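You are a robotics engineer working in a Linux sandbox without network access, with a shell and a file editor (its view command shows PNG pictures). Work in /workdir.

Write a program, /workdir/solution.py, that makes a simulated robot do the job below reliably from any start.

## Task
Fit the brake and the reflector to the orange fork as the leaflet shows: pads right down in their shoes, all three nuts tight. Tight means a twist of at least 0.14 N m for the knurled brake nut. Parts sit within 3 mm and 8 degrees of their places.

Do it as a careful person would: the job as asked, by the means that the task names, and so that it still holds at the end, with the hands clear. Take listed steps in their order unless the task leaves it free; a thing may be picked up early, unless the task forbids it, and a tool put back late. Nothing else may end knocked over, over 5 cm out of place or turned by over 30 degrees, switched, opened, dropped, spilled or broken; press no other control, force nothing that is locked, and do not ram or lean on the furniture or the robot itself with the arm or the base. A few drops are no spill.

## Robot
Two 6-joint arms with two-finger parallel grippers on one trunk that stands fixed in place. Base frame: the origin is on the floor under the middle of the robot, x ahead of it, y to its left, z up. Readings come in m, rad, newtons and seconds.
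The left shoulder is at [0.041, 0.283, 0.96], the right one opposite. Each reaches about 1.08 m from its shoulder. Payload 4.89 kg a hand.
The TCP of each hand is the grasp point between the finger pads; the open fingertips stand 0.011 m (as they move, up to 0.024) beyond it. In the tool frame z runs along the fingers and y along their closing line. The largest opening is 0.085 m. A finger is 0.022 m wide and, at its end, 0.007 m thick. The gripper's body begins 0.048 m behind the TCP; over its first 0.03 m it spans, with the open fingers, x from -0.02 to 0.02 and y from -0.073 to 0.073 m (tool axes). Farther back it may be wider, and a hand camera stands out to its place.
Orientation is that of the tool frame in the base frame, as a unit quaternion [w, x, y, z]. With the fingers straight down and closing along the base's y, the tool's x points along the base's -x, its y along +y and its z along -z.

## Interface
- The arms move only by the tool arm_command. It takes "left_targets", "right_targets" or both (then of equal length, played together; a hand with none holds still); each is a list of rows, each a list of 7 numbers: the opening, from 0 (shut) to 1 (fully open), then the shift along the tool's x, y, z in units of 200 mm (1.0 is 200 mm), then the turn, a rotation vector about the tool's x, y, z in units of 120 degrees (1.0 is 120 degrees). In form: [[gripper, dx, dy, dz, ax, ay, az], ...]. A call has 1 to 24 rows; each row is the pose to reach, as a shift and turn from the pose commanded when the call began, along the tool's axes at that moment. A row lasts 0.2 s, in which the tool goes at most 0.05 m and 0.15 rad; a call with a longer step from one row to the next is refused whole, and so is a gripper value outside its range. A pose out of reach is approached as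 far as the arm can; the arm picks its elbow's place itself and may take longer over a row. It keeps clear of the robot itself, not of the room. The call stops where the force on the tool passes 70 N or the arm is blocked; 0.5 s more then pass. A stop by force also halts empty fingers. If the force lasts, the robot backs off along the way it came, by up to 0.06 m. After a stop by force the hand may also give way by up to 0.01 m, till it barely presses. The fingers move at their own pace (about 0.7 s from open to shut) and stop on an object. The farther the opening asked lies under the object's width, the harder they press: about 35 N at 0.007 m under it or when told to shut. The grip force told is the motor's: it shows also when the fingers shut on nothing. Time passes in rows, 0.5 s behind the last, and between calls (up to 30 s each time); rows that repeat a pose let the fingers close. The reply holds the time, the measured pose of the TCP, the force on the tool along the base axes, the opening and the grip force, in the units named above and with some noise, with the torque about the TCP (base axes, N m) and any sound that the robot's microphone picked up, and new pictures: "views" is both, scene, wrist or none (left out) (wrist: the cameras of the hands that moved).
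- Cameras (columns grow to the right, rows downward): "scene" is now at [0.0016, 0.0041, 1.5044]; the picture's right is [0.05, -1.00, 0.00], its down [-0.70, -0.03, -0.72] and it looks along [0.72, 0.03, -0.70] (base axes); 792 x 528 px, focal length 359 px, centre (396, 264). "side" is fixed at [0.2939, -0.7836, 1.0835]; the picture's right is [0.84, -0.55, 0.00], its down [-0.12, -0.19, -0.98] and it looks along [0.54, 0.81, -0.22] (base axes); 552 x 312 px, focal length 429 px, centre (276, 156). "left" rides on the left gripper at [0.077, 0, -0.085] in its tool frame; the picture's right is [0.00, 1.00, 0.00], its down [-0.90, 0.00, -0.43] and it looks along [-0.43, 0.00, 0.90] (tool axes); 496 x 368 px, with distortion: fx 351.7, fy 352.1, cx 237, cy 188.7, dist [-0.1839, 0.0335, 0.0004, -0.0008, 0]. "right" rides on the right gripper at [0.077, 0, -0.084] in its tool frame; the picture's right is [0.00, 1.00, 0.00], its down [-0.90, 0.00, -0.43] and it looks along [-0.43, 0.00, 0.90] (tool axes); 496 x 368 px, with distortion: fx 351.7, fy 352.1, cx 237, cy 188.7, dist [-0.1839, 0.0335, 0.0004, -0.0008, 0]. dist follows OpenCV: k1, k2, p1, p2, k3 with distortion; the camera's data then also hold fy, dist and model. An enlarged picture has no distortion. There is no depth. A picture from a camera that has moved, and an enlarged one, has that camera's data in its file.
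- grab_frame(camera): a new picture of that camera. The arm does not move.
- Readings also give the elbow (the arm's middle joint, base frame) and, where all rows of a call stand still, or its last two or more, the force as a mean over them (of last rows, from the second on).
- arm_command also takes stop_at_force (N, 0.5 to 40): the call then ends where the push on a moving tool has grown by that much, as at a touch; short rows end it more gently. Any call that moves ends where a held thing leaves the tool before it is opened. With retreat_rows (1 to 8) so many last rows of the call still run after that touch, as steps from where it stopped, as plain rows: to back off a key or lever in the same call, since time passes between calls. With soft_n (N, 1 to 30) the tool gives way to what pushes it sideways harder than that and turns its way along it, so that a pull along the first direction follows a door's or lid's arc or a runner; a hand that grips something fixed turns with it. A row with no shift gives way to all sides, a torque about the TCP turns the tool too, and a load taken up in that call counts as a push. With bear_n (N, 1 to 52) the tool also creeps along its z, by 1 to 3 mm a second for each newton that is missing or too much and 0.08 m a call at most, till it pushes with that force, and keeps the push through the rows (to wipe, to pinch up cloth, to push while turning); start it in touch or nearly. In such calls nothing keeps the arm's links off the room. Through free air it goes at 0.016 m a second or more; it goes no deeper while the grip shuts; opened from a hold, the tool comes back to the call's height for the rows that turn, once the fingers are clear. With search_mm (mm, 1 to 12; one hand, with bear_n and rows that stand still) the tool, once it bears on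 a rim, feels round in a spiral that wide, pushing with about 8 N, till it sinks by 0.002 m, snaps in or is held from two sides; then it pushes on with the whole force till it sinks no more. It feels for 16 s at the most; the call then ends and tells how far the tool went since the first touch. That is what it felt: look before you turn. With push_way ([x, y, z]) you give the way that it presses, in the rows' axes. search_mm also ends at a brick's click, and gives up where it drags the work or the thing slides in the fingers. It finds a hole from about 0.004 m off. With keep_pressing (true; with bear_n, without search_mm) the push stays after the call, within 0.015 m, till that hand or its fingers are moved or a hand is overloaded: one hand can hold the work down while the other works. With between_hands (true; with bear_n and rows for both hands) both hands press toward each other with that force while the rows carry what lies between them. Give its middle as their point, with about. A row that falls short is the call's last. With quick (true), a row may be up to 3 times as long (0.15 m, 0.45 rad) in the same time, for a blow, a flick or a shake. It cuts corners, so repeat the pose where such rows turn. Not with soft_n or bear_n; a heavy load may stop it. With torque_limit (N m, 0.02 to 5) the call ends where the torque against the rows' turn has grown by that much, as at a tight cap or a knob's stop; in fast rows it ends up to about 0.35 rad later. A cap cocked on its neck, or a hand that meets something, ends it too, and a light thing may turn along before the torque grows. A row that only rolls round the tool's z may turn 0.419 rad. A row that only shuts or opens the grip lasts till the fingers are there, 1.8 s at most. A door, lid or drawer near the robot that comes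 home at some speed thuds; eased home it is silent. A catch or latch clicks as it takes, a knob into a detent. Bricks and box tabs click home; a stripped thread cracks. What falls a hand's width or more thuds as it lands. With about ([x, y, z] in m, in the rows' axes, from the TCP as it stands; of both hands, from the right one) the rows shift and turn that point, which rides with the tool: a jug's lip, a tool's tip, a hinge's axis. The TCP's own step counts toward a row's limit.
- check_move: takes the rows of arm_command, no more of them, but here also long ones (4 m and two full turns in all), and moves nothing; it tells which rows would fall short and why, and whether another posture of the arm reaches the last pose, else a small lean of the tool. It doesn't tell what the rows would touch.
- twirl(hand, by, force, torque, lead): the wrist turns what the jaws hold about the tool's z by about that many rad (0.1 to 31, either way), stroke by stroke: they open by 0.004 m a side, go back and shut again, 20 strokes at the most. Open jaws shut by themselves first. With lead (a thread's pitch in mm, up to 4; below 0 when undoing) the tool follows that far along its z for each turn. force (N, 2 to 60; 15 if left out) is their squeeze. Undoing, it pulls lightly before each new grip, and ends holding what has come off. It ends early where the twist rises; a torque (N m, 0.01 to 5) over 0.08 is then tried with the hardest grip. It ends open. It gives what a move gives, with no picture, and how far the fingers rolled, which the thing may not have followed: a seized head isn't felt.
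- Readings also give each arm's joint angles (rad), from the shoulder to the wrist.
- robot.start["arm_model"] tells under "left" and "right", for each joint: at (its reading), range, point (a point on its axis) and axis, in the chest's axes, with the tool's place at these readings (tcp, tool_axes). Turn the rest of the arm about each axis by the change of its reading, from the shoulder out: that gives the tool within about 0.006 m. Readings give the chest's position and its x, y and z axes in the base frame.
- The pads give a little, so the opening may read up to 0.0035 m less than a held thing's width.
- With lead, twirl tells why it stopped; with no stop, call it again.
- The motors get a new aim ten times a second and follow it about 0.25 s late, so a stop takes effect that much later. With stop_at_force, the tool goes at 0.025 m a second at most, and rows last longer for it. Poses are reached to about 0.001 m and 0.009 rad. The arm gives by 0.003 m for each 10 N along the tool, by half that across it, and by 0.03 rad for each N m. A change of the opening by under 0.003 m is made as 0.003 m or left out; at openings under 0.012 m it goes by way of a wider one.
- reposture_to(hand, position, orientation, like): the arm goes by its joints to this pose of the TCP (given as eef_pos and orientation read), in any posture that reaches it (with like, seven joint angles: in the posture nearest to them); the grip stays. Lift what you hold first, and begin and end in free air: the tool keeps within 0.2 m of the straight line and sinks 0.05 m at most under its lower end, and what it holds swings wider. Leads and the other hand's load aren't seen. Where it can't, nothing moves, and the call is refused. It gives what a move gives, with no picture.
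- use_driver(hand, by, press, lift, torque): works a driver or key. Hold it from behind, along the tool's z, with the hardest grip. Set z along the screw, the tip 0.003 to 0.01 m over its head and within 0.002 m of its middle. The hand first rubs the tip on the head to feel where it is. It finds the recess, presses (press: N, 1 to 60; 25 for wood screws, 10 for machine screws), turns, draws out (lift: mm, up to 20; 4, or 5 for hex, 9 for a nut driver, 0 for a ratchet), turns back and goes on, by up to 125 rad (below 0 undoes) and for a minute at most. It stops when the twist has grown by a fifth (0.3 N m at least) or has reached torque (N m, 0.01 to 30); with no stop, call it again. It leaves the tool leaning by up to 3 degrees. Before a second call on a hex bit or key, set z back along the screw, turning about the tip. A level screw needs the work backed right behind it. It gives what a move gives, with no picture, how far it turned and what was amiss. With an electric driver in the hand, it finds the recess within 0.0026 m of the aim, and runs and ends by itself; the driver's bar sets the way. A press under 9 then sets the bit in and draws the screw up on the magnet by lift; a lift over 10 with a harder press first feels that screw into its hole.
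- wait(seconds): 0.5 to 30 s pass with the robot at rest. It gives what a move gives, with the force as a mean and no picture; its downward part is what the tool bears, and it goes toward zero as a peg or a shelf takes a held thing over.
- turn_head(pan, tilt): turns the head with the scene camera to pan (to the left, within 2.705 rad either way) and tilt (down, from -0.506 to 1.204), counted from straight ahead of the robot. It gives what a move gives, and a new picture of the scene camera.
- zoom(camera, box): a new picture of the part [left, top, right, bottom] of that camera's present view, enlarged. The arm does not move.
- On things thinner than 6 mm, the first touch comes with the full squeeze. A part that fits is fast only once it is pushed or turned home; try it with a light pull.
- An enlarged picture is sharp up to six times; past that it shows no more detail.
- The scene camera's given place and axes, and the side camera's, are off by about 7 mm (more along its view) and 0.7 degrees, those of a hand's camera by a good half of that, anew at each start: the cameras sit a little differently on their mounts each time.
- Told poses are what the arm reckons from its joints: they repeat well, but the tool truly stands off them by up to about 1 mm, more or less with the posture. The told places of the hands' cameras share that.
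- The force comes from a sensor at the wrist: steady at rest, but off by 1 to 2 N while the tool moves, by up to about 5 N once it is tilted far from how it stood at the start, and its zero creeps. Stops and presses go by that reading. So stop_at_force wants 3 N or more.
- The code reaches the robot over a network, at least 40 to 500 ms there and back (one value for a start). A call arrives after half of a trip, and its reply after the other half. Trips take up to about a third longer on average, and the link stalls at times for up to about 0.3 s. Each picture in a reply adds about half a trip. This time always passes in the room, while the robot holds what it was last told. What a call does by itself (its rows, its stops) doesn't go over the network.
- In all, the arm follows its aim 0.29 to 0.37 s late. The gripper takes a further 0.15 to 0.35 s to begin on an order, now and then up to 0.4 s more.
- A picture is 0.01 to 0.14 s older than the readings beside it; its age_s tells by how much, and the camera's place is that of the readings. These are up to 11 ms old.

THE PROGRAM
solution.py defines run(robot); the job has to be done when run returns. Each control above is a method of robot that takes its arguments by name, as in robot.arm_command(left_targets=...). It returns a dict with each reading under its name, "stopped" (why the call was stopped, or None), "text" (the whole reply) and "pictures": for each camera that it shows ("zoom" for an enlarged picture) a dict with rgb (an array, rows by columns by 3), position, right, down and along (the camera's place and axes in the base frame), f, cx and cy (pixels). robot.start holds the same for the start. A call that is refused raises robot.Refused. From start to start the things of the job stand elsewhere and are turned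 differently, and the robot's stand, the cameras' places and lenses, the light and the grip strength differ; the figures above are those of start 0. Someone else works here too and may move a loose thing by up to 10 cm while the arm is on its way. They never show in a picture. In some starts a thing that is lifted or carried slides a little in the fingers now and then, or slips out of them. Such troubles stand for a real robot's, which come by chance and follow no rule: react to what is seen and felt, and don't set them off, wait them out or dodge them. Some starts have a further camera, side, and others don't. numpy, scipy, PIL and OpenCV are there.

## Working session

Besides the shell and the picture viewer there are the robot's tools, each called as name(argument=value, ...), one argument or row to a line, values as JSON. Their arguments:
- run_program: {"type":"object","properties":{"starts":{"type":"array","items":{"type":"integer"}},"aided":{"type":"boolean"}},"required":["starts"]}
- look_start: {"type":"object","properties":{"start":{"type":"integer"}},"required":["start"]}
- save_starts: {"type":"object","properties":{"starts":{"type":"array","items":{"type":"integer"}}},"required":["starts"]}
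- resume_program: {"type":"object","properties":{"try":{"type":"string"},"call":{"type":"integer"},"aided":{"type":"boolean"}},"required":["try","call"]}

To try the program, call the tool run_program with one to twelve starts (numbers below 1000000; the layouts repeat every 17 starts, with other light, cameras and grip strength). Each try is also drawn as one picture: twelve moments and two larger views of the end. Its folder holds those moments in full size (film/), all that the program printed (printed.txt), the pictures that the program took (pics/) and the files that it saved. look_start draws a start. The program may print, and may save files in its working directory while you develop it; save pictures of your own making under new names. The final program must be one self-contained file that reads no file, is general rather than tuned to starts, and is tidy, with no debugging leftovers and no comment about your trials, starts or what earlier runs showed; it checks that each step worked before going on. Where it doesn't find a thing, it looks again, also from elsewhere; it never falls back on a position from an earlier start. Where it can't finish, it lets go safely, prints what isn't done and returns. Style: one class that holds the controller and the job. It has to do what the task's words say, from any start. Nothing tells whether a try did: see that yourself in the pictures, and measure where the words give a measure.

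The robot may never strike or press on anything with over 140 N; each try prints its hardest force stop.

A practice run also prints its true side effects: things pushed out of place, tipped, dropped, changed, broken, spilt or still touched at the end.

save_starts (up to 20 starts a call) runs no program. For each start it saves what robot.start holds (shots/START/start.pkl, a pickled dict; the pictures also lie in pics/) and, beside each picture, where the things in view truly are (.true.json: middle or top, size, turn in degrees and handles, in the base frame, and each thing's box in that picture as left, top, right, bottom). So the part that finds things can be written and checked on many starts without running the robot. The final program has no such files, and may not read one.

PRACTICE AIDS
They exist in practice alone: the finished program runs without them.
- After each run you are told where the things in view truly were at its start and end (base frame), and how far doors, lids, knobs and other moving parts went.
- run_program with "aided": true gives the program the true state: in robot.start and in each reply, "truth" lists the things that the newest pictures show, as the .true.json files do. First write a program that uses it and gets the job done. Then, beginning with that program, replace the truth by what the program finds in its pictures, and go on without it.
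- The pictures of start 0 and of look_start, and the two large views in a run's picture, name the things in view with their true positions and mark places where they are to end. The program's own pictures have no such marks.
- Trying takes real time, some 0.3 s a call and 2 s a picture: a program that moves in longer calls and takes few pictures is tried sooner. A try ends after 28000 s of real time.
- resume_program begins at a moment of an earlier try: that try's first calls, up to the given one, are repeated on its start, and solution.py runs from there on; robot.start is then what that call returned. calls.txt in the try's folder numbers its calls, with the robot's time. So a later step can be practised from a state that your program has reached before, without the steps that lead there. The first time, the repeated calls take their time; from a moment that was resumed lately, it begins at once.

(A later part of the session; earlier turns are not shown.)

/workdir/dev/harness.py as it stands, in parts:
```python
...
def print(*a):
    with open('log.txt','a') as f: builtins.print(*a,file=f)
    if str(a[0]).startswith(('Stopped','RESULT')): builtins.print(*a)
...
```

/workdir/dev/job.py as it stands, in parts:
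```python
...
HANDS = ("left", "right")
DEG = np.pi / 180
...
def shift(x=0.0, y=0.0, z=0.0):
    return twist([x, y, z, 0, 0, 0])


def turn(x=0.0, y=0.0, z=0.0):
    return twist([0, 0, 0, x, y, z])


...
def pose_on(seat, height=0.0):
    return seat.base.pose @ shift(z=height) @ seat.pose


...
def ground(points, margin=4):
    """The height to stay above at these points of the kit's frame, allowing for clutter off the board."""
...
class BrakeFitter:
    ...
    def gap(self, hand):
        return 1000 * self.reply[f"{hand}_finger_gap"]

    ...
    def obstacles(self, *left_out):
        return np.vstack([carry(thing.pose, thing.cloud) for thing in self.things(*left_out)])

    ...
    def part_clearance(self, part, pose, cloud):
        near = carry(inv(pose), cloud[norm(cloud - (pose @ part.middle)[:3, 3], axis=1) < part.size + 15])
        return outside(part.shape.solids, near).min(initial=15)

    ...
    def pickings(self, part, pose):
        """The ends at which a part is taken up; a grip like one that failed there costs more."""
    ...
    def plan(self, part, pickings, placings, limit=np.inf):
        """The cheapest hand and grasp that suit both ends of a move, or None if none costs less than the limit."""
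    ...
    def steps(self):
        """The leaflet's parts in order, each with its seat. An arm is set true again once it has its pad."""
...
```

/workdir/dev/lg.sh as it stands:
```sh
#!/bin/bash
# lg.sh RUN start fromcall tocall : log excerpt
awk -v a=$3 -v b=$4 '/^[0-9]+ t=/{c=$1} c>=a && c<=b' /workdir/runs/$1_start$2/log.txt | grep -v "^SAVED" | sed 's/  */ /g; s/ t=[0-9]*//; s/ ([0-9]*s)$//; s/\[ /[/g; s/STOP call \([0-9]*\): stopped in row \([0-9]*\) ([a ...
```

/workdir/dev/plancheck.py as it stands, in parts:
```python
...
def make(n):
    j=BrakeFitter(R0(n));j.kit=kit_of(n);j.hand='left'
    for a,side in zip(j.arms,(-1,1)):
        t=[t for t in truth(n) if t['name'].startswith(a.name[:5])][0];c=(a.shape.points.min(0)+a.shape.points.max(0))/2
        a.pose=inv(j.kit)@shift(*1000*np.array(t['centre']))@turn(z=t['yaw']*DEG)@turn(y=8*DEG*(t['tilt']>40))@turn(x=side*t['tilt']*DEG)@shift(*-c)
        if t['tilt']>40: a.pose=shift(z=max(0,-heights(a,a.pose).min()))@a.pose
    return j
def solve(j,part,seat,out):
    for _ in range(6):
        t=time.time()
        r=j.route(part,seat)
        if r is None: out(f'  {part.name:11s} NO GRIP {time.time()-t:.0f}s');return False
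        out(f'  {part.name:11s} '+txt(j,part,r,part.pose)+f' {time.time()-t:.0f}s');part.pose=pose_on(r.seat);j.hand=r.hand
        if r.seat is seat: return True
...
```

```bash
cd /workdir; cat > dev/sq.sh <<'E'
#!/bin/bash
# sq.sh RUN start c0 c1 : squeezed log (best measure_loose per spot)
/workdir/dev/lg.sh "$@" | awk '/measure_loose/{q=substr($3,3)+0; if(q>b){b=q;l=$0};next} /spot/{sub(/.*measure_loose/,"",l); sub(/\[[^]]*\] /,"",l); sub(/ gap.*/,""); print $0, l; b=0;l="";next} /find_kit|recover|SOUND|measure_base/{next} {sub(/ F \[.*\]/,"");print}' | cut -c1-150
E
chmod +x dev/sq.sh; grep -n "INJECT\|FAILED" runs/035_start405/log.txt | cut -c1-60; grep "TROUBLE" runs/035_start405/log.txt | cut -c1-80; dev/sq.sh 035 405 325 480
```

```text
43:INJECT clamp arm row 5 at [ 317.11 -177.83   83.81]
118:INJECT cradle arm row 13 at [-210.94 -157.47  150.2 ]
258:INJECT pad row 4 at [-145.88 -163.01  135.51]
895:FAILED 2 pad dev limit
902:INJECT pad row 4 at [ -97.54 -149.2   149.83]
1314:FAILED 4 pad dev limit
64 t=143 TROUBLE in line_up: the clamp arm is not where it should be
162 t=348 TROUBLE in line_up: the cradle arm is not where it should be
232 t=497 TROUBLE in line_up: the cradle arm is not where it should be
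334 t=690 TROUBLE in line_up: the pad is not where it should be
651 t=1347 TROUBLE in put_on: dev limit
666 t=1375 TROUBLE in line_up: the pad is not where it should be
872 t=1830 TROUBLE in put_on: dev limit
330 take pad: gap 11.6
331 slide : False gap 11.6 h 28.7
INJECT pad row 4 at [-145.88 -163.01 135.51]
334 TROUBLE in line_up: the pad is not where it should be
349 spot pad: 1 found  q=0.65 err [0.3 0.5 -0.1] dyaw -178 tilt 90/90
357 spot pad: 1 found  q=0.76 err [0.1 0.3 0.4] dyaw 1 tilt 90/90
357 confirm pad: True gap 85.2
357 search pad: gap 85.2
357 route pad: NONE
371 spot pad: 1 found  q=0.68 err [0.3 0.5 -0.8] dyaw 0 tilt 90/90
379 spot pad: 1 found  q=0.79 err [0.2 0.3 0.6] dyaw 0 tilt 90/90
379 confirm pad: True gap 85.2
379 search pad: gap 85.2
379 route pad: NONE
393 spot pad: 1 found  q=0.71 err [0.1 0.5 0 ] dyaw -180 tilt 90/90
401 spot pad: 1 found  q=0.77 err [0.2 0.3 0.4] dyaw -180 tilt 90/90
401 confirm pad: True gap 85.2
401 search pad: gap 85.2
401 route pad: NONE
415 spot pad: 1 found  q=0.72 err [0.3 0.5 -0.6] dyaw 0 tilt 90/90
423 spot pad: 1 found  q=0.77 err [0.2 0.3 -0.2] dyaw 1 tilt 90/90
423 confirm pad: True gap 85.2
423 search pad: gap 85.2
423 route pad: NONE
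437 spot pad: 1 found  q=0.69 err [0.2 0.4 -0.2] dyaw 0 tilt 90/90
445 spot pad: 1 found  q=0.74 err [0.2 0.5 0.2] dyaw -179 tilt 90/90
445 confirm pad: True gap 85.2
445 search pad: gap 85.2
445 route pad: NONE
459 spot pad: 1 found  q=0.70 err [0.1 0.4 0 ] dyaw 0 tilt 90/90
467 spot pad: 1 found  q=0.75 err [0.2 0.3 0.2] dyaw -179 tilt 90/90
467 confirm pad: True gap 85.2
467 search pad: gap 85.2
467 route pad: NONE
```

```bash
cd /workdir; for d in runs/035*; do echo -n "${d##*start}: "; awk '/INJECT/{n=0;c=0;t=0} /route.*NONE/{n++} /confirm.*False/{c++} /confirm.*True/{t++} /measure_loose/{q=substr($3,3)+0; if(q>b){b=q;l=$0}} /spot/{L=l;b=0} /confirm.*True/{LL=L} /FAILED/{sub(/.*q=/,"q=",LL); sub(/\[[^]]*\] /,"",LL); gsub(/  */," ",LL); printf "\n   %s none %d confirm %d/%d %s", $3,n,t,t+c,(t?LL:"")}' $d/log.txt; echo; done
```

```text
402: 
   pad none 7 confirm 7/10 q=0.78 err [-72. 89.1 -23.3] dyaw -41 tilt 79/14
   pad none 4 confirm 4/4 q=0.73 err [0.5 0.6 0.7] dyaw 180 tilt 90/90
403: 
   washer none 10 confirm 10/10 q=0.82 err [-1. 0.4 0.5] tilt 2/0
   sleeve none 11 confirm 11/12 q=0.79 err [-0.1 0.9 -0.2] tilt 90/90
   washer none 0 confirm 2/2 q=0.82 err [-1.7 -0.1 -0.5] tilt 5/0
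   sleeve none 0 confirm 2/2 q=0.82 err tilt 5/0
404: 
   nut none 3 confirm 4/6 q=0.62 err [-74.6 107. 5.1] tilt 87/0
   booster none 0 confirm 0/3 
405: 
   pad none 14 confirm 14/14 q=0.77 err [0.3 0.4 0.1] dyaw 1 tilt 90/90
   pad none 9 confirm 9/9 q=0.69 err [0.2 0.5 0.3] dyaw 1 tilt 90/90
406: 
   washer none 0 confirm 6/6 q=0.88 err [ 0.8 -0.1 -0.5] tilt 2/0
407: 
   reflector none 7 confirm 7/7 q=0.60 err [ 0.6 -0.5 -0.6] dyaw 0 tilt 177/180
   nut none 9 confirm 9/9 q=0.84 err [-0.4 -0.4 0.2] tilt 2/0
   booster none 0 confirm 0/2 
408: 
   pad none 14 confirm 14/15 q=0.78 err [ 5.9 37.9 -43.1] dyaw 177 tilt 78/177
409: 
   sleeve none 2 confirm 2/2 q=0.83 err [0.4 0.5 0.3] tilt 89/90
410: 
   reflector none 1 confirm 1/23 q=0.57 err [-386.7 -64. -43.8] dyaw 0 tilt 86/8
   booster none 0 confirm 1/1 q=0.71 err [-0.4 0.2 -1.1] dyaw 0 tilt 4/3
417: 
418: 
   washer none 9 confirm 11/11 q=0.86 err [0.5 0.6 0.1] tilt 0/0
   sleeve none 10 confirm 10/15 q=0.81 err [ 0.4 0.1 -0. ] tilt 90/90
   washer none 0 confirm 3/3 q=0.85 err [-0.1 0. 0.3] tilt 2/0
   sleeve none 0 confirm 3/3 q=0.85 err tilt 2/0
419: 
   reflector none 14 confirm 14/14 q=0.65 err [ 1.1 0.4 -0.1] dyaw -0 tilt 177/180
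   nut none 12 confirm 12/12 q=0.81 err [ 1.2 -0.4 1.3] tilt 90/90
   booster none 0 confirm 1/1 q=0.77 err [-0.3 -0.6 -0.2] dyaw 0 tilt 37/37
```

```bash
cd /workdir/dev; cat > hard.py <<'E'
from plancheck import *
# layout, step, x, y, heading, lie index (lying+propped)
CASES=[(11,2,61,-27,0,3),(11,4,100,-73,0,0),(11,4,100,-73,90,0),(12,6,-1,-61,0,0),(12,8,204,-245,-108,1),(13,14,117,-32,0,0),(14,2,-122,-145,-49,0),(14,2,-122,-145,-49,1),(14,2,-122,-145,41,1),(14,4,-98,-149,10,3),
(16,13,317,26,198,3),(16,14,208,43,0,0),(0,4,76,13,0,3),(1,9,44,-21,184,1),(10,6,-30,0,0,0),(10,8,-166,-158,246,1),(11,13,148,54,-38,3),(11,14,198,116,180,1)]
def case(n,k,x,y,hd,li):
    j=make(n);st=j.steps()
    for part,seat in st[:k]: part.pose=pose_on(seat)
    part,seat=st[k];part.pose=shift(x,y,ground(np.r_[x,y,0.],0))@turn(z=hd*DEG)@(part.lying+part.propped)[li];return j,part,seat
def one(a):
    j,part,seat=case(*a);L=[];t=time.time();c=j.part_clearance(part,part.pose,j.obstacles(part))
    P=j.pickings(part,part.pose);r=j.plan(part,P,P)
    ok=solve(j,part,seat,L.append)
    return f'{a} {part.name} clear {c:.1f} reachable {[int((P[h].costs<9e9).any(1).sum()) for h in HANDS]} pick {r is not None} steps {len(L) if ok else None} {time.time()-t:.0f}s'
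if __name__=='__main__':
    from multiprocessing import Pool
    for r in Pool(2).imap(one,CASES): print(r,flush=True)
E
python3 hard.py
```

```text
(11, 2, 61, -27, 0, 3) pad clear 3.4 reachable [174, 304] pick False steps None 1s
(11, 4, 100, -73, 0, 0) pad clear -1.9 reachable [262, 459] pick True steps 3 5s
(11, 4, 100, -73, 90, 0) pad clear 0.0 reachable [160, 504] pick False steps None 1s
(12, 6, -1, -61, 0, 0) washer clear 0.0 reachable [308, 302] pick False steps None 11s
(12, 8, 204, -245, -108, 1) sleeve clear 15.0 reachable [378, 378] pick False steps None 13s
(13, 14, 117, -32, 0, 0) nut clear 15.0 reachable [738, 756] pick False steps None 31s
(14, 2, -122, -145, -49, 0) pad clear 4.9 reachable [504, 324] pick False steps None 2s
(14, 2, -122, -145, -49, 1) pad clear 4.6 reachable [888, 0] pick False steps None 1s
(14, 2, -122, -145, 41, 1) pad clear -0.2 reachable [1008, 340] pick True steps None 2s
(14, 4, -98, -149, 10, 3) pad clear 7.6 reachable [1290, 750] pick True steps 1 0s
(16, 13, 317, 26, 198, 3) reflector clear -0.0 reachable [0, 340] pick True steps 3 8s
(16, 14, 208, 43, 0, 0) nut clear 8.8 reachable [378, 498] pick False steps None 11s
(0, 4, 76, 13, 0, 3) pad clear 1.5 reachable [326, 696] pick True steps 1 1s
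(1, 9, 44, -21, 184, 1) sleeve clear 11.8 reachable [378, 378] pick False steps None 11s
(10, 6, -30, 0, 0, 0) washer clear 15.0 reachable [308, 198] pick False steps None 10s
(10, 8, -166, -158, 246, 1) sleeve clear 2.4 reachable [378, 358] pick False steps None 12s
(11, 13, 148, 54, -38, 3) reflector clear 0.0 reachable [0, 108] pick False steps None 1s
(11, 14, 198, 116, 180, 1) nut clear 15.0 reachable [0, 230] pick False steps None 3s
```

```bash
cd /workdir && ls && wc -l src/*.py solution*.py && cat dev/make.sh
```

```text
dev
pics
runs
shots
solution.py
solution_034.py
src
src_ctx3
src_ctx4
src_ctx6a
src_ctx7a
src_ctx7b
src_ctx8a
src_ctx8b
src_ctx9a
src_ctx9b
start0
   225 src/a_geom.py
   165 src/b_kit.py
   281 src/c_vision.py
   214 src/d_control.py
   682 src/e_job.py
  1724 solution.py
  1566 solution_034.py
  4857 total
#!/bin/bash
# usage: make.sh [dev-tail]; builds dev/job.py and solution.py
cd /workdir; cat src/[a-e]_*.py > dev/job.py
if [ -n "$1" ]; then printf 'import sys; sys.path.insert(0,"/workdir/dev")\n' > solution.py; cat dev/job.py dev/harness.py "$1" >> solution.py; else cp dev/job.py solution.py; fi
```

```bash
cd /workdir && cat src/a_geom.py src/b_kit.py
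```

```text
"""Fit the rim brake and the reflector to the fork in its jig.

Lengths are in mm, angles in rad, and a pose is a 4 x 4 matrix. The kit's frame
lies on the board, midway between the two brake studs, with x toward the crown.
A part's frame lies at its leading end, with z up once it is fitted.
"""
import contextlib
import functools
import itertools
from types import SimpleNamespace as Record

import cv2
import numpy as np
from numpy.linalg import inv, norm
from scipy.optimize import differential_evolution, least_squares
from scipy.spatial.distance import cdist
from scipy.spatial.transform import Rotation

HANDS = ("left", "right")
DEG = np.pi / 180
UP = np.array([0.0, 0.0, 1.0])
LEVEL = np.array([1, 1, 0, 0, 0, 1])  # the shifts and turns that are open to a thing on a table
PINCH = np.array([0.0, 0.0, 17.0])  # where the fingers hold a part, in the tool's frame
# From where a hand looks at things: its lean and inward heading in degrees, and the share added to the distance.
VANTAGES = [(25, 40, 0.2), (50, 35, -0.1), (45, 100, 0.15), (-5, 100, -0.1), (-5, 35, 0.1), (62, 70, 0.1),
            (62, 35, 0.25), (45, 65, -0.1), (25, 75, 0), (55, 5, 0), (75, 50, 0.1)]
SHOULDERS = {"left": np.array([60, 420, 960]), "right": np.array([60, -420, 960])}


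# ------------------------------------------------------------------ poses and arms

def unit(v):
    return v / np.maximum(norm(v, axis=-1, keepdims=True), 1e-12)


def twist(values):
    """Poses from rows of a shift and a rotation vector."""
    values = np.asarray(values, float)
    poses = np.broadcast_to(np.eye(4), values.shape[:-1] + (4, 4)).copy()
    poses[..., :3, :3] = Rotation.from_rotvec(values[..., 3:]).as_matrix()
    poses[..., :3, 3] = values[..., :3]
    return poses


def untwist(pose):
    return np.r_[pose[:3, 3], Rotation.from_matrix(pose[:3, :3]).as_rotvec()]


def shift(x=0.0, y=0.0, z=0.0):
    return twist([x, y, z, 0, 0, 0])


def turn(x=0.0, y=0.0, z=0.0):
    return twist([0, 0, 0, x, y, z])


def from_axes(x, y, z, origin):
    pose = np.eye(4)
    pose[:3] = np.column_stack([x, y, z, origin])
    left, _, right = np.linalg.svd(pose[:3, :3])
    pose[:3, :3] = left @ right
    return pose


def carry(pose, points):
    """Points given in a pose's frame, in the frame around it; takes a stack of poses too."""
    return points @ np.swapaxes(pose[..., :3, :3], -1, -2) + pose[..., None, :3, 3]


def swung(axis, pose, start, end, step=0.14):
    """A pose turned round the z of `axis` in even steps from one angle to another."""
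    angles = np.linspace(start, end, int(abs(end - start) / step) + 2)
    return axis @ twist(np.outer(angles, [0, 0, 0, 0, 0, 1])) @ inv(axis) @ pose


def leaning(lean, heading):
    """The tool leaning toward a heading, its closing line level and its camera on top."""
    return turn(z=heading) @ turn(y=-lean) @ turn(x=np.pi)


def wrist_joints(hand, tools):
    """Where the three joints of the wrist lie at these tool poses, from the hand back to the forearm."""
    side = 1 if hand == "right" else -1
    last = tools[..., :3, 3] - 242 * tools[..., :3, 2]
    way = last - SHOULDERS[hand]
    pan = np.arctan2(way[..., 1], way[..., 0]) - side * np.arcsin(np.minimum(1, 134 / norm(way[..., :2], axis=-1)))
    across = np.stack([-np.sin(pan), np.cos(pan), 0 * pan], -1)
    middle = last - 100 * unit(np.cross(tools[..., :3, 2], across))
    return np.stack([last, middle, middle - side * 134 * across], -2)


def posture(hand, tools):
    """The roll of the last joint at these tool poses, and the reach to spare (below 0: none)."""
    last, middle, first = np.moveaxis(wrist_joints(hand, tools), -2, 0)
    roll = np.arctan2(((last - middle) * tools[..., :3, 1]).sum(-1), ((middle - last) * tools[..., :3, 0]).sum(-1))
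    bent = abs((unit(middle - first) * tools[..., :3, 2]).sum(-1)) < 0.92
    return roll, np.where(bent, 816 - norm(first - SHOULDERS[hand], axis=-1), -1.0)


def reach(hand, tools):
    """The reach to spare, or below 0 where the last joint is too near its stop."""
    roll, spare = posture(hand, tools)
    return np.where(abs(roll) < 2.95, spare, -1.0)


# ------------------------------------------------------------------ shapes

def circle(radius, x=0.0, y=0.0, corners=32):
    angles = (np.arange(corners) + 0.5) * 2 * np.pi / corners
    return np.c_[x + radius * np.cos(angles), y + radius * np.sin(angles)]


def oblong(x0, x1, y0, y1):
    return np.array([(x0, y0), (x1, y0), (x1, y1), (x0, y1)], float)


def prism(outline, z0, z1, upper=None, axes=(0, 1, 2)):
    """A convex solid between two outlines."""
    ends = (outline, z0), (outline if upper is None else upper, z1)
    return [np.c_[np.array(flat, float), np.full(len(flat), z)][:, axes] for flat, z in ends]


def box(x0, x1, y0, y1, z0, z1):
    return prism(oblong(x0, x1, y0, y1), z0, z1)


def rod(radius, z0, z1, x=0.0, y=0.0, tip=None):
    return prism(circle(radius, x, y), z0, z1, circle(tip or radius, x, y))


def rim(outline, z):
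    """An edge in an upward face, such as the mouth of a hole."""
    return prism(outline, z, z)[:1]


def moved(pose, pieces):
    return [[carry(pose, end) for end in piece] for piece in pieces]


def make_shape(pieces, step=1.5):
    """Convex solids, and points along their edges with the two faces that meet there."""
    solids, edges = [], []
    for piece in pieces:
        low, high = piece[0], piece[-1]
        low_next, high_next, n = np.roll(low, -1, 0), np.roll(high, -1, 0), len(low)
        if len(piece) == 1:
            up = unit(np.cross(low[1] - low[0], low[2] - low[1]))
            edges += [(a, b, up, up, False, -1) for a, b in zip(low, low_next)]
            continue
        lid = np.cross(low[1] - low[0], low[2] - low[1])
        faces = unit(np.vstack([np.cross(low_next - low, high - low), lid, lid]))
        anchors, corners = np.vstack([low, low[0], high[0]]), np.vstack(piece)
        middle = corners.mean(0)
        faces *= np.sign(((anchors - middle) * faces).sum(1))[:, None]
        for i in range(n):
            edges += [(low[i], low_next[i], faces[i], faces[n], False, len(solids)),
                      (high[i], high_next[i], faces[i], faces[n + 1], False, len(solids)),
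                      (low[i], high[i], faces[i], faces[(i - 1) % n], n > 12, len(solids))]
        solids.append(Record(faces=faces, levels=(faces * anchors).sum(1), corners=corners, middle=middle,
                             radius=norm(corners - middle, axis=1).max()))
    start, end, face_a, face_b, smooth, owner = (np.array(column) for column in zip(*edges))
    counts = np.maximum(1, np.round(norm(end - start, axis=1) / step)).astype(int)
    edge = np.repeat(np.arange(len(start)), counts)
    part = np.concatenate([(np.arange(count) + 0.5) / count for count in counts])
    points = start[edge] + (end - start)[edge] * part[:, None]
    bare = np.ones(len(points), bool)
    for index, solid in enumerate(solids):
        bare &= np.isin(owner[edge], (index, -1)) | (outside([solid], points) > 0.1)
    edge = edge[bare]
    return Record(solids=solids, points=points[bare], along=unit(end - start)[edge],
                  face_a=face_a[edge], face_b=face_b[edge], smooth=smooth[edge])


def outside(solids, points):
    """About how far each point lies outside the solids."""
    return np.min([(points @ solid.faces.T - solid.levels).max(-1) for solid in solids], 0)


def filling(shape, count):
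    """Points spread evenly through a shape."""
    cloud = np.random.default_rng(0).uniform(shape.points.min(0), shape.points.max(0), (40 * count, 3))
    return cloud[outside(shape.solids, cloud) < 0][:count]


def hidden(solids, points, eye):
    """Which points have one of the solids between themselves and the eye."""
    covered, rays = np.zeros(len(points), bool), unit(points - eye)
    for solid in solids:
        offset = solid.middle - eye
        near = np.flatnonzero(offset @ offset - (rays @ offset) ** 2 < solid.radius ** 2)
        if len(near):
            rate = (eye - points[near]) @ solid.faces.T
            cross = (solid.levels - 0.08 - points[near] @ solid.faces.T) / np.where(rate, rate, 1e-9)
            covered[near] |= np.where(rate < 0, cross, 0).max(1).clip(0) < np.where(rate < 0, 1, cross).min(1)
    return covered


def finger_tip(gap):
    """How far the fingertips stand beyond the TCP."""
    return 24 - 13 * (max(gap - 10, 0) / 75) ** 2


def finger_boxes(gap):
    """The finger on the tool's +y side, as boxes."""
    tip, half = finger_tip(gap), gap / 2
    return [(-11, 11, half, half + 7, tip - 38, tip), (-8, 8, half, half + 14, tip - 50, tip - 9),
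            (-20, 20, half, half + 27, -50, tip - 42)]


@functools.lru_cache(None)
def hand_boxes(gap):
    """The middles and half sizes of boxes round the +y side of a hand and its camera, and the whole hand's corners."""
    tip = finger_tip(gap)
    links = [(-8, 8, gap / 2, gap / 2 + 22, tip - 50, tip - 28), (-9, 9, 0, 34 + gap / 2.2, -78, tip - 46),
             (-20, 20, 0, 55 + gap / 5, -90, -50)]
    boxes = np.array(finger_boxes(gap) + links + [(-38, 38, 0, 63, -165, -78), (40, 100, 0, 45, -118, -68),
                                                  (-46, 46, 0, 46, -290, -165)])
    middles, halves = (boxes[:, 1::2] + boxes[:, ::2]) / 2, (boxes[:, 1::2] - boxes[:, ::2]) / 2
    corners = (middles[:, None] + halves[:, None] * list(itertools.product((-1, 1), repeat=3))).reshape(-1, 3)
    return middles, halves, np.vstack([corners, corners * [1, -1, 1]])


def fingers(gap):
    finger = [box(*sides) for sides in finger_boxes(gap)]
    return make_shape(finger + moved(turn(z=np.pi), finger), 50)


# ------------------------------------------------------------------ the kit

def brake_arm(side):
    """The cradle arm has its shoe on the side +1, the clamp arm on the side -1."""
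    pieces = [rod(11.5, 0, 16), rod(1.4, -3.3, 0, x=-9),
              prism([(0, -8.4), (42, -7.2), (42, 6.1), (0, 8.4)], 6.9, 16),
              prism([(42, -7.2), (102.5, 2.2), (102.5, 9.5), (42, 6.1)], 6.9, 16),
              prism(circle(3, 30, 11, 16), 4, 16.3, axes=(0, 2, 1)), box(25.6, 34.4, -13.6, -6, 6.5, 15.5),
              box(21, 39, 16.3, 19.5, -33, 16), box(21, 39, 16.3, 24.1, -35, -33),
              prism([(21, 19.5), (23.5, 19.5), (25, 24.1), (21, 24.1)], -33, 16),
              prism([(39, 19.5), (36.5, 19.5), (35, 24.1), (39, 24.1)], -33, 16),
              box(96, 107.7, 0, 11.8, 5.6, 17) if side > 0 else prism(circle(5.7, 97.6, 5.9, 6), 16, 19.8)]
    return moved(np.diag([1, side, 1, 1]), pieces) + [rim(circle(5.1), 16)]


def pad():
    whole = [(-6, -3.93), (6, -3.93), (3.8, 3.93), (-3.8, 3.93)]
    end = [(-4.8, -3.05), (4.8, -3.05), (2.55, 3.05), (-2.55, 3.05)]
    return [prism(end, 0, 1.8, whole), prism(whole, 2, 58), prism(whole, 58.2, 60, end)]


def booster():
    """Its holes count fourfold, since its outline tells little of how it is turned."""
    angles = np.linspace(-122, 122, 25) * DEG
    spine = np.c_[29.9 + 51.7 * np.cos(angles), 50 * np.sin(angles)]
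    out = 8.9 * unit(np.c_[50 * np.cos(angles), 51.7 * np.sin(angles)])
    inner, outer = spine - out, spine + out
    return ([prism([inner[i], outer[i], outer[i + 1], inner[i + 1]], 0, 5) for i in range(len(angles) - 1)]
            + [piece for y in (-42, 42) for piece in [rod(9, 0, 5, y=y)] + 4 * [rim(circle(3.5, y=y), 5)]])


def reflector():
    body = [(28, -22), (32, -26), (60, -26), (64, -22), (64, 22), (60, 26), (32, 26), (28, 22)]
    return [box(-9, 29, -9, 9, 0, 3), prism(body, 0, 8), box(30.4, 61.5, -23.5, 23.5, 8, 10.1),
            rim(circle(3.5), 3), rim(circle(2.95, 19), 3)]


def ring(radius, height):
    return [rod(radius, 0, height), rim(circle(3.95), height)]


def boss():
    return [box(-14, 12, -11, 11, -5, 0), rod(4, 0, 15.7), rod(3, 15.7, 41.2), rod(3, 41.2, 43, tip=2),
            rim(oblong(-11, -7, -2, 2), 0)]


def crown():
    return [box(-10, 52, -9.4, 9.4, -8, 0), rod(3, 0, 11.5), rod(3, 11.5, 13, tip=2), rod(2.5, 0, 5.5, x=19)]


def rest():
    return [rod(6, 0, 42), rod(4, 42, 50), box(69, 81, -15, 15, 0, 47)]


def pocket():
    return [box(-11, 11, -8.7, 8.7, 0, 14), rim(oblong(-7, 7, -4.7, 4.7), 14)]


def peg():
    return [rod(5.2, 0, 12), rod(2.6, 12, 14.5, tip=2.2)]


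def tubes(radius, height, *bends):
    """Level tubes from each point of the board to the next."""
    return [moved(shift(x0, y0, height) @ turn(z=np.arctan2(y1 - y0, x1 - x0)) @ turn(y=np.pi / 2),
                  [prism(circle(radius, corners=16), 0, np.hypot(x1 - x0, y1 - y0))])[0]
            for (x0, y0), (x1, y1) in zip(bends, bends[1:])]


def make_thing(name, pieces, pose, **more):
    """Something on the board, with a thinned cloud of its points for keeping clear of it."""
    shape = make_shape(pieces)
    cloud = shape.points[np.unique(np.round(shape.points / 2), axis=0, return_index=True)[1]]
    return Record(name=name, pieces=pieces, shape=shape, pose=pose, cloud=cloud, **more)


def make_part(name, pieces, colour, home, sites, stands=(), marks=((0, 0, 0),), sight=0.0, is_round=False, flip=None,
              lying=(np.eye(4),), propped=()):
    """A loose part. Each site is a point between two faces to grip, their heading, their distance and a cost.

    As it is fitted, the camera should see its marks, looking `sight` away from straight down. It is the same
    again after a `flip`. It rests on the board at the tilts `lying`, and against something at those `propped`.
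    """
    part = make_thing(name, pieces, home, colour=colour, sites=sites, stands=stands, marks=np.array(marks, float),
                      sight=sight, is_round=is_round, fitted=False, nudges=0, twist=0.0, last_seen=None, misses=[])
    part.filling = filling(part.shape, 70)
    part.middle = shift(*part.filling.mean(0))
    part.size = norm(part.shape.points - part.middle[:3, 3], axis=1).max()
    part.spins = np.array([turn(z=count * SPIN) for count in range(round(2 * np.pi / SPIN) if is_round else 1)])
    part.flips = [np.eye(4)] if flip is None else [np.eye(4), flip]
    part.lying, part.propped = ([shift(z=-carry(tilt @ inv(part.middle), part.cloud)[:, 2].min()) @ tilt @ inv(part.middle)
                                 for tilt in tilts] for tilts in (lying, propped))
    return part


def squared(part, pose):
    """The pose tipped about the part's middle to the nearest tilt at which it lies or stands."""
    alike = np.vstack([pose @ flip @ part.spins for flip in part.flips])
    ups = np.vstack([alike[:, :3, :3] @ lie[2, :3] for lie in part.lying + part.propped])
    up, middle = ups[ups[:, 2].argmax()], shift(*(pose @ part.middle)[:3, 3])
    return middle @ turn(*unit(np.cross(up, UP)) * np.arccos(min(up[2], 1))) @ inv(middle) @ pose


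def make_seat(base, pose, depth, drop=0.0, push=0.0, play=3.5, slew=np.pi, threaded=False):
    """A place on a base, reached straight down through `depth`.

    The last `drop` of that is left to gravity, or else the part is pushed home with `push` newtons.
    A part is on its seat when it shows no more than `play` above it and `slew` askew.
    """
    return Record(base=base, pose=pose, depth=depth, drop=drop, push=push, play=play, slew=slew, threaded=threaded)


def pose_on(seat, height=0.0):
    return seat.base.pose @ shift(z=height) @ seat.pose


def offset(part, seat):
    """The shift and the turn of a part from where it lies on a seat."""
    return untwist(inv(pose_on(seat)) @ part.pose)


def is_caught(part, seat):
    """Whether a part is so far down its way to a seat that it can't fall off."""
    off = offset(part, seat)
    return norm(off[:2]) < 3 and -4 < off[2] < seat.depth / 2 + 3


def is_on(part, seat):
    off = offset(part, seat)
    return norm(off[:2]) < 2 and -4 < off[2] < seat.play and abs(off[5]) <= seat.slew * (1 + part.nudges)


def ground(points, margin=4):
    """The height to stay above at these points of the kit's frame, allowing for clutter off the board."""
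    x, y = points[..., 0], points[..., 1]
    on_plate, on_board = ((abs(x - x0) < half_x + margin) & (abs(y - y0) < half_y + margin)
                          for x0, y0, half_x, half_y in ((17, 0, 208, 68), (0, -75, 420, 160)))
    zones = [abs(x - 110) > 800, y > 150, (abs(x) > 460) & (y > -60), on_plate, on_board]
    return np.select(zones, [1000, 260, 130, 6, 0], -9)


def heights(part, pose):
    """How far above the ground the points of a part lie, with the benefit of the doubt near an edge."""
    points = carry(pose, part.cloud)
    return points[:, 2] - ground(points, -3)


BENCH_HEIGHT = 740
NUT_WIDTH, PITCH = 18, 1
TIGHT, SURELY_TIGHT = 0.14, 0.165  # N m: the twist asked for, and the same with a margin for the sensor's noise
REGRIP_COST = 2
# Where on the finger pads a part may be held: across them, how far from their tips, and at what cost.
HOLDS = [(0, 4, 0.5), (0, 8, 0), (0, 14, 0), (6, 5, 0.3), (-6, 5, 0.3), (4, 7, 0.07), (-4, 7, 0.07), (8.5, 2, 1.5), (-8.5, 2, 1.5)]
TIP_HOLDS, CORNER_HOLDS = [(0, 1, 3.5)], [(11.2, 1.4, 4), (-11.2, 1.4, 4)]
SPIN, FIRST_TURN = 7.5 * DEG, 30 * DEG
NEAR, FAR, CROWN = shift(0, -42, 66), shift(0, 42, 66), shift(135, 0, 68)
STUDS = moved(NEAR, boss()) + moved(FAR, boss()) + moved(CROWN, crown())
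LEGS = [tube for side in (-1, 1) for tube in tubes(11.5, 48, *np.array(
    [(-240, 52), (70, 46), (95, 39), (113, 22), (119, 0)]) * [1, side])]
PLATE = [box(-190, 225, -68, 68, 0, 6)]
JIG = (LEGS + PLATE + tubes(19, 48, (120, 0), (150, 0)) + tubes(15, 48, (150, 0), (255, 0))
       + [box(75, 87, -7, 7, 6, 96), box(205, 219, -18, 18, 6, 66), box(202, 222, -22, 22, 6, 46)]
       + [box(-178, -150, y - 17, y + 17, 6, 67) for y in (-51, 51)])
```

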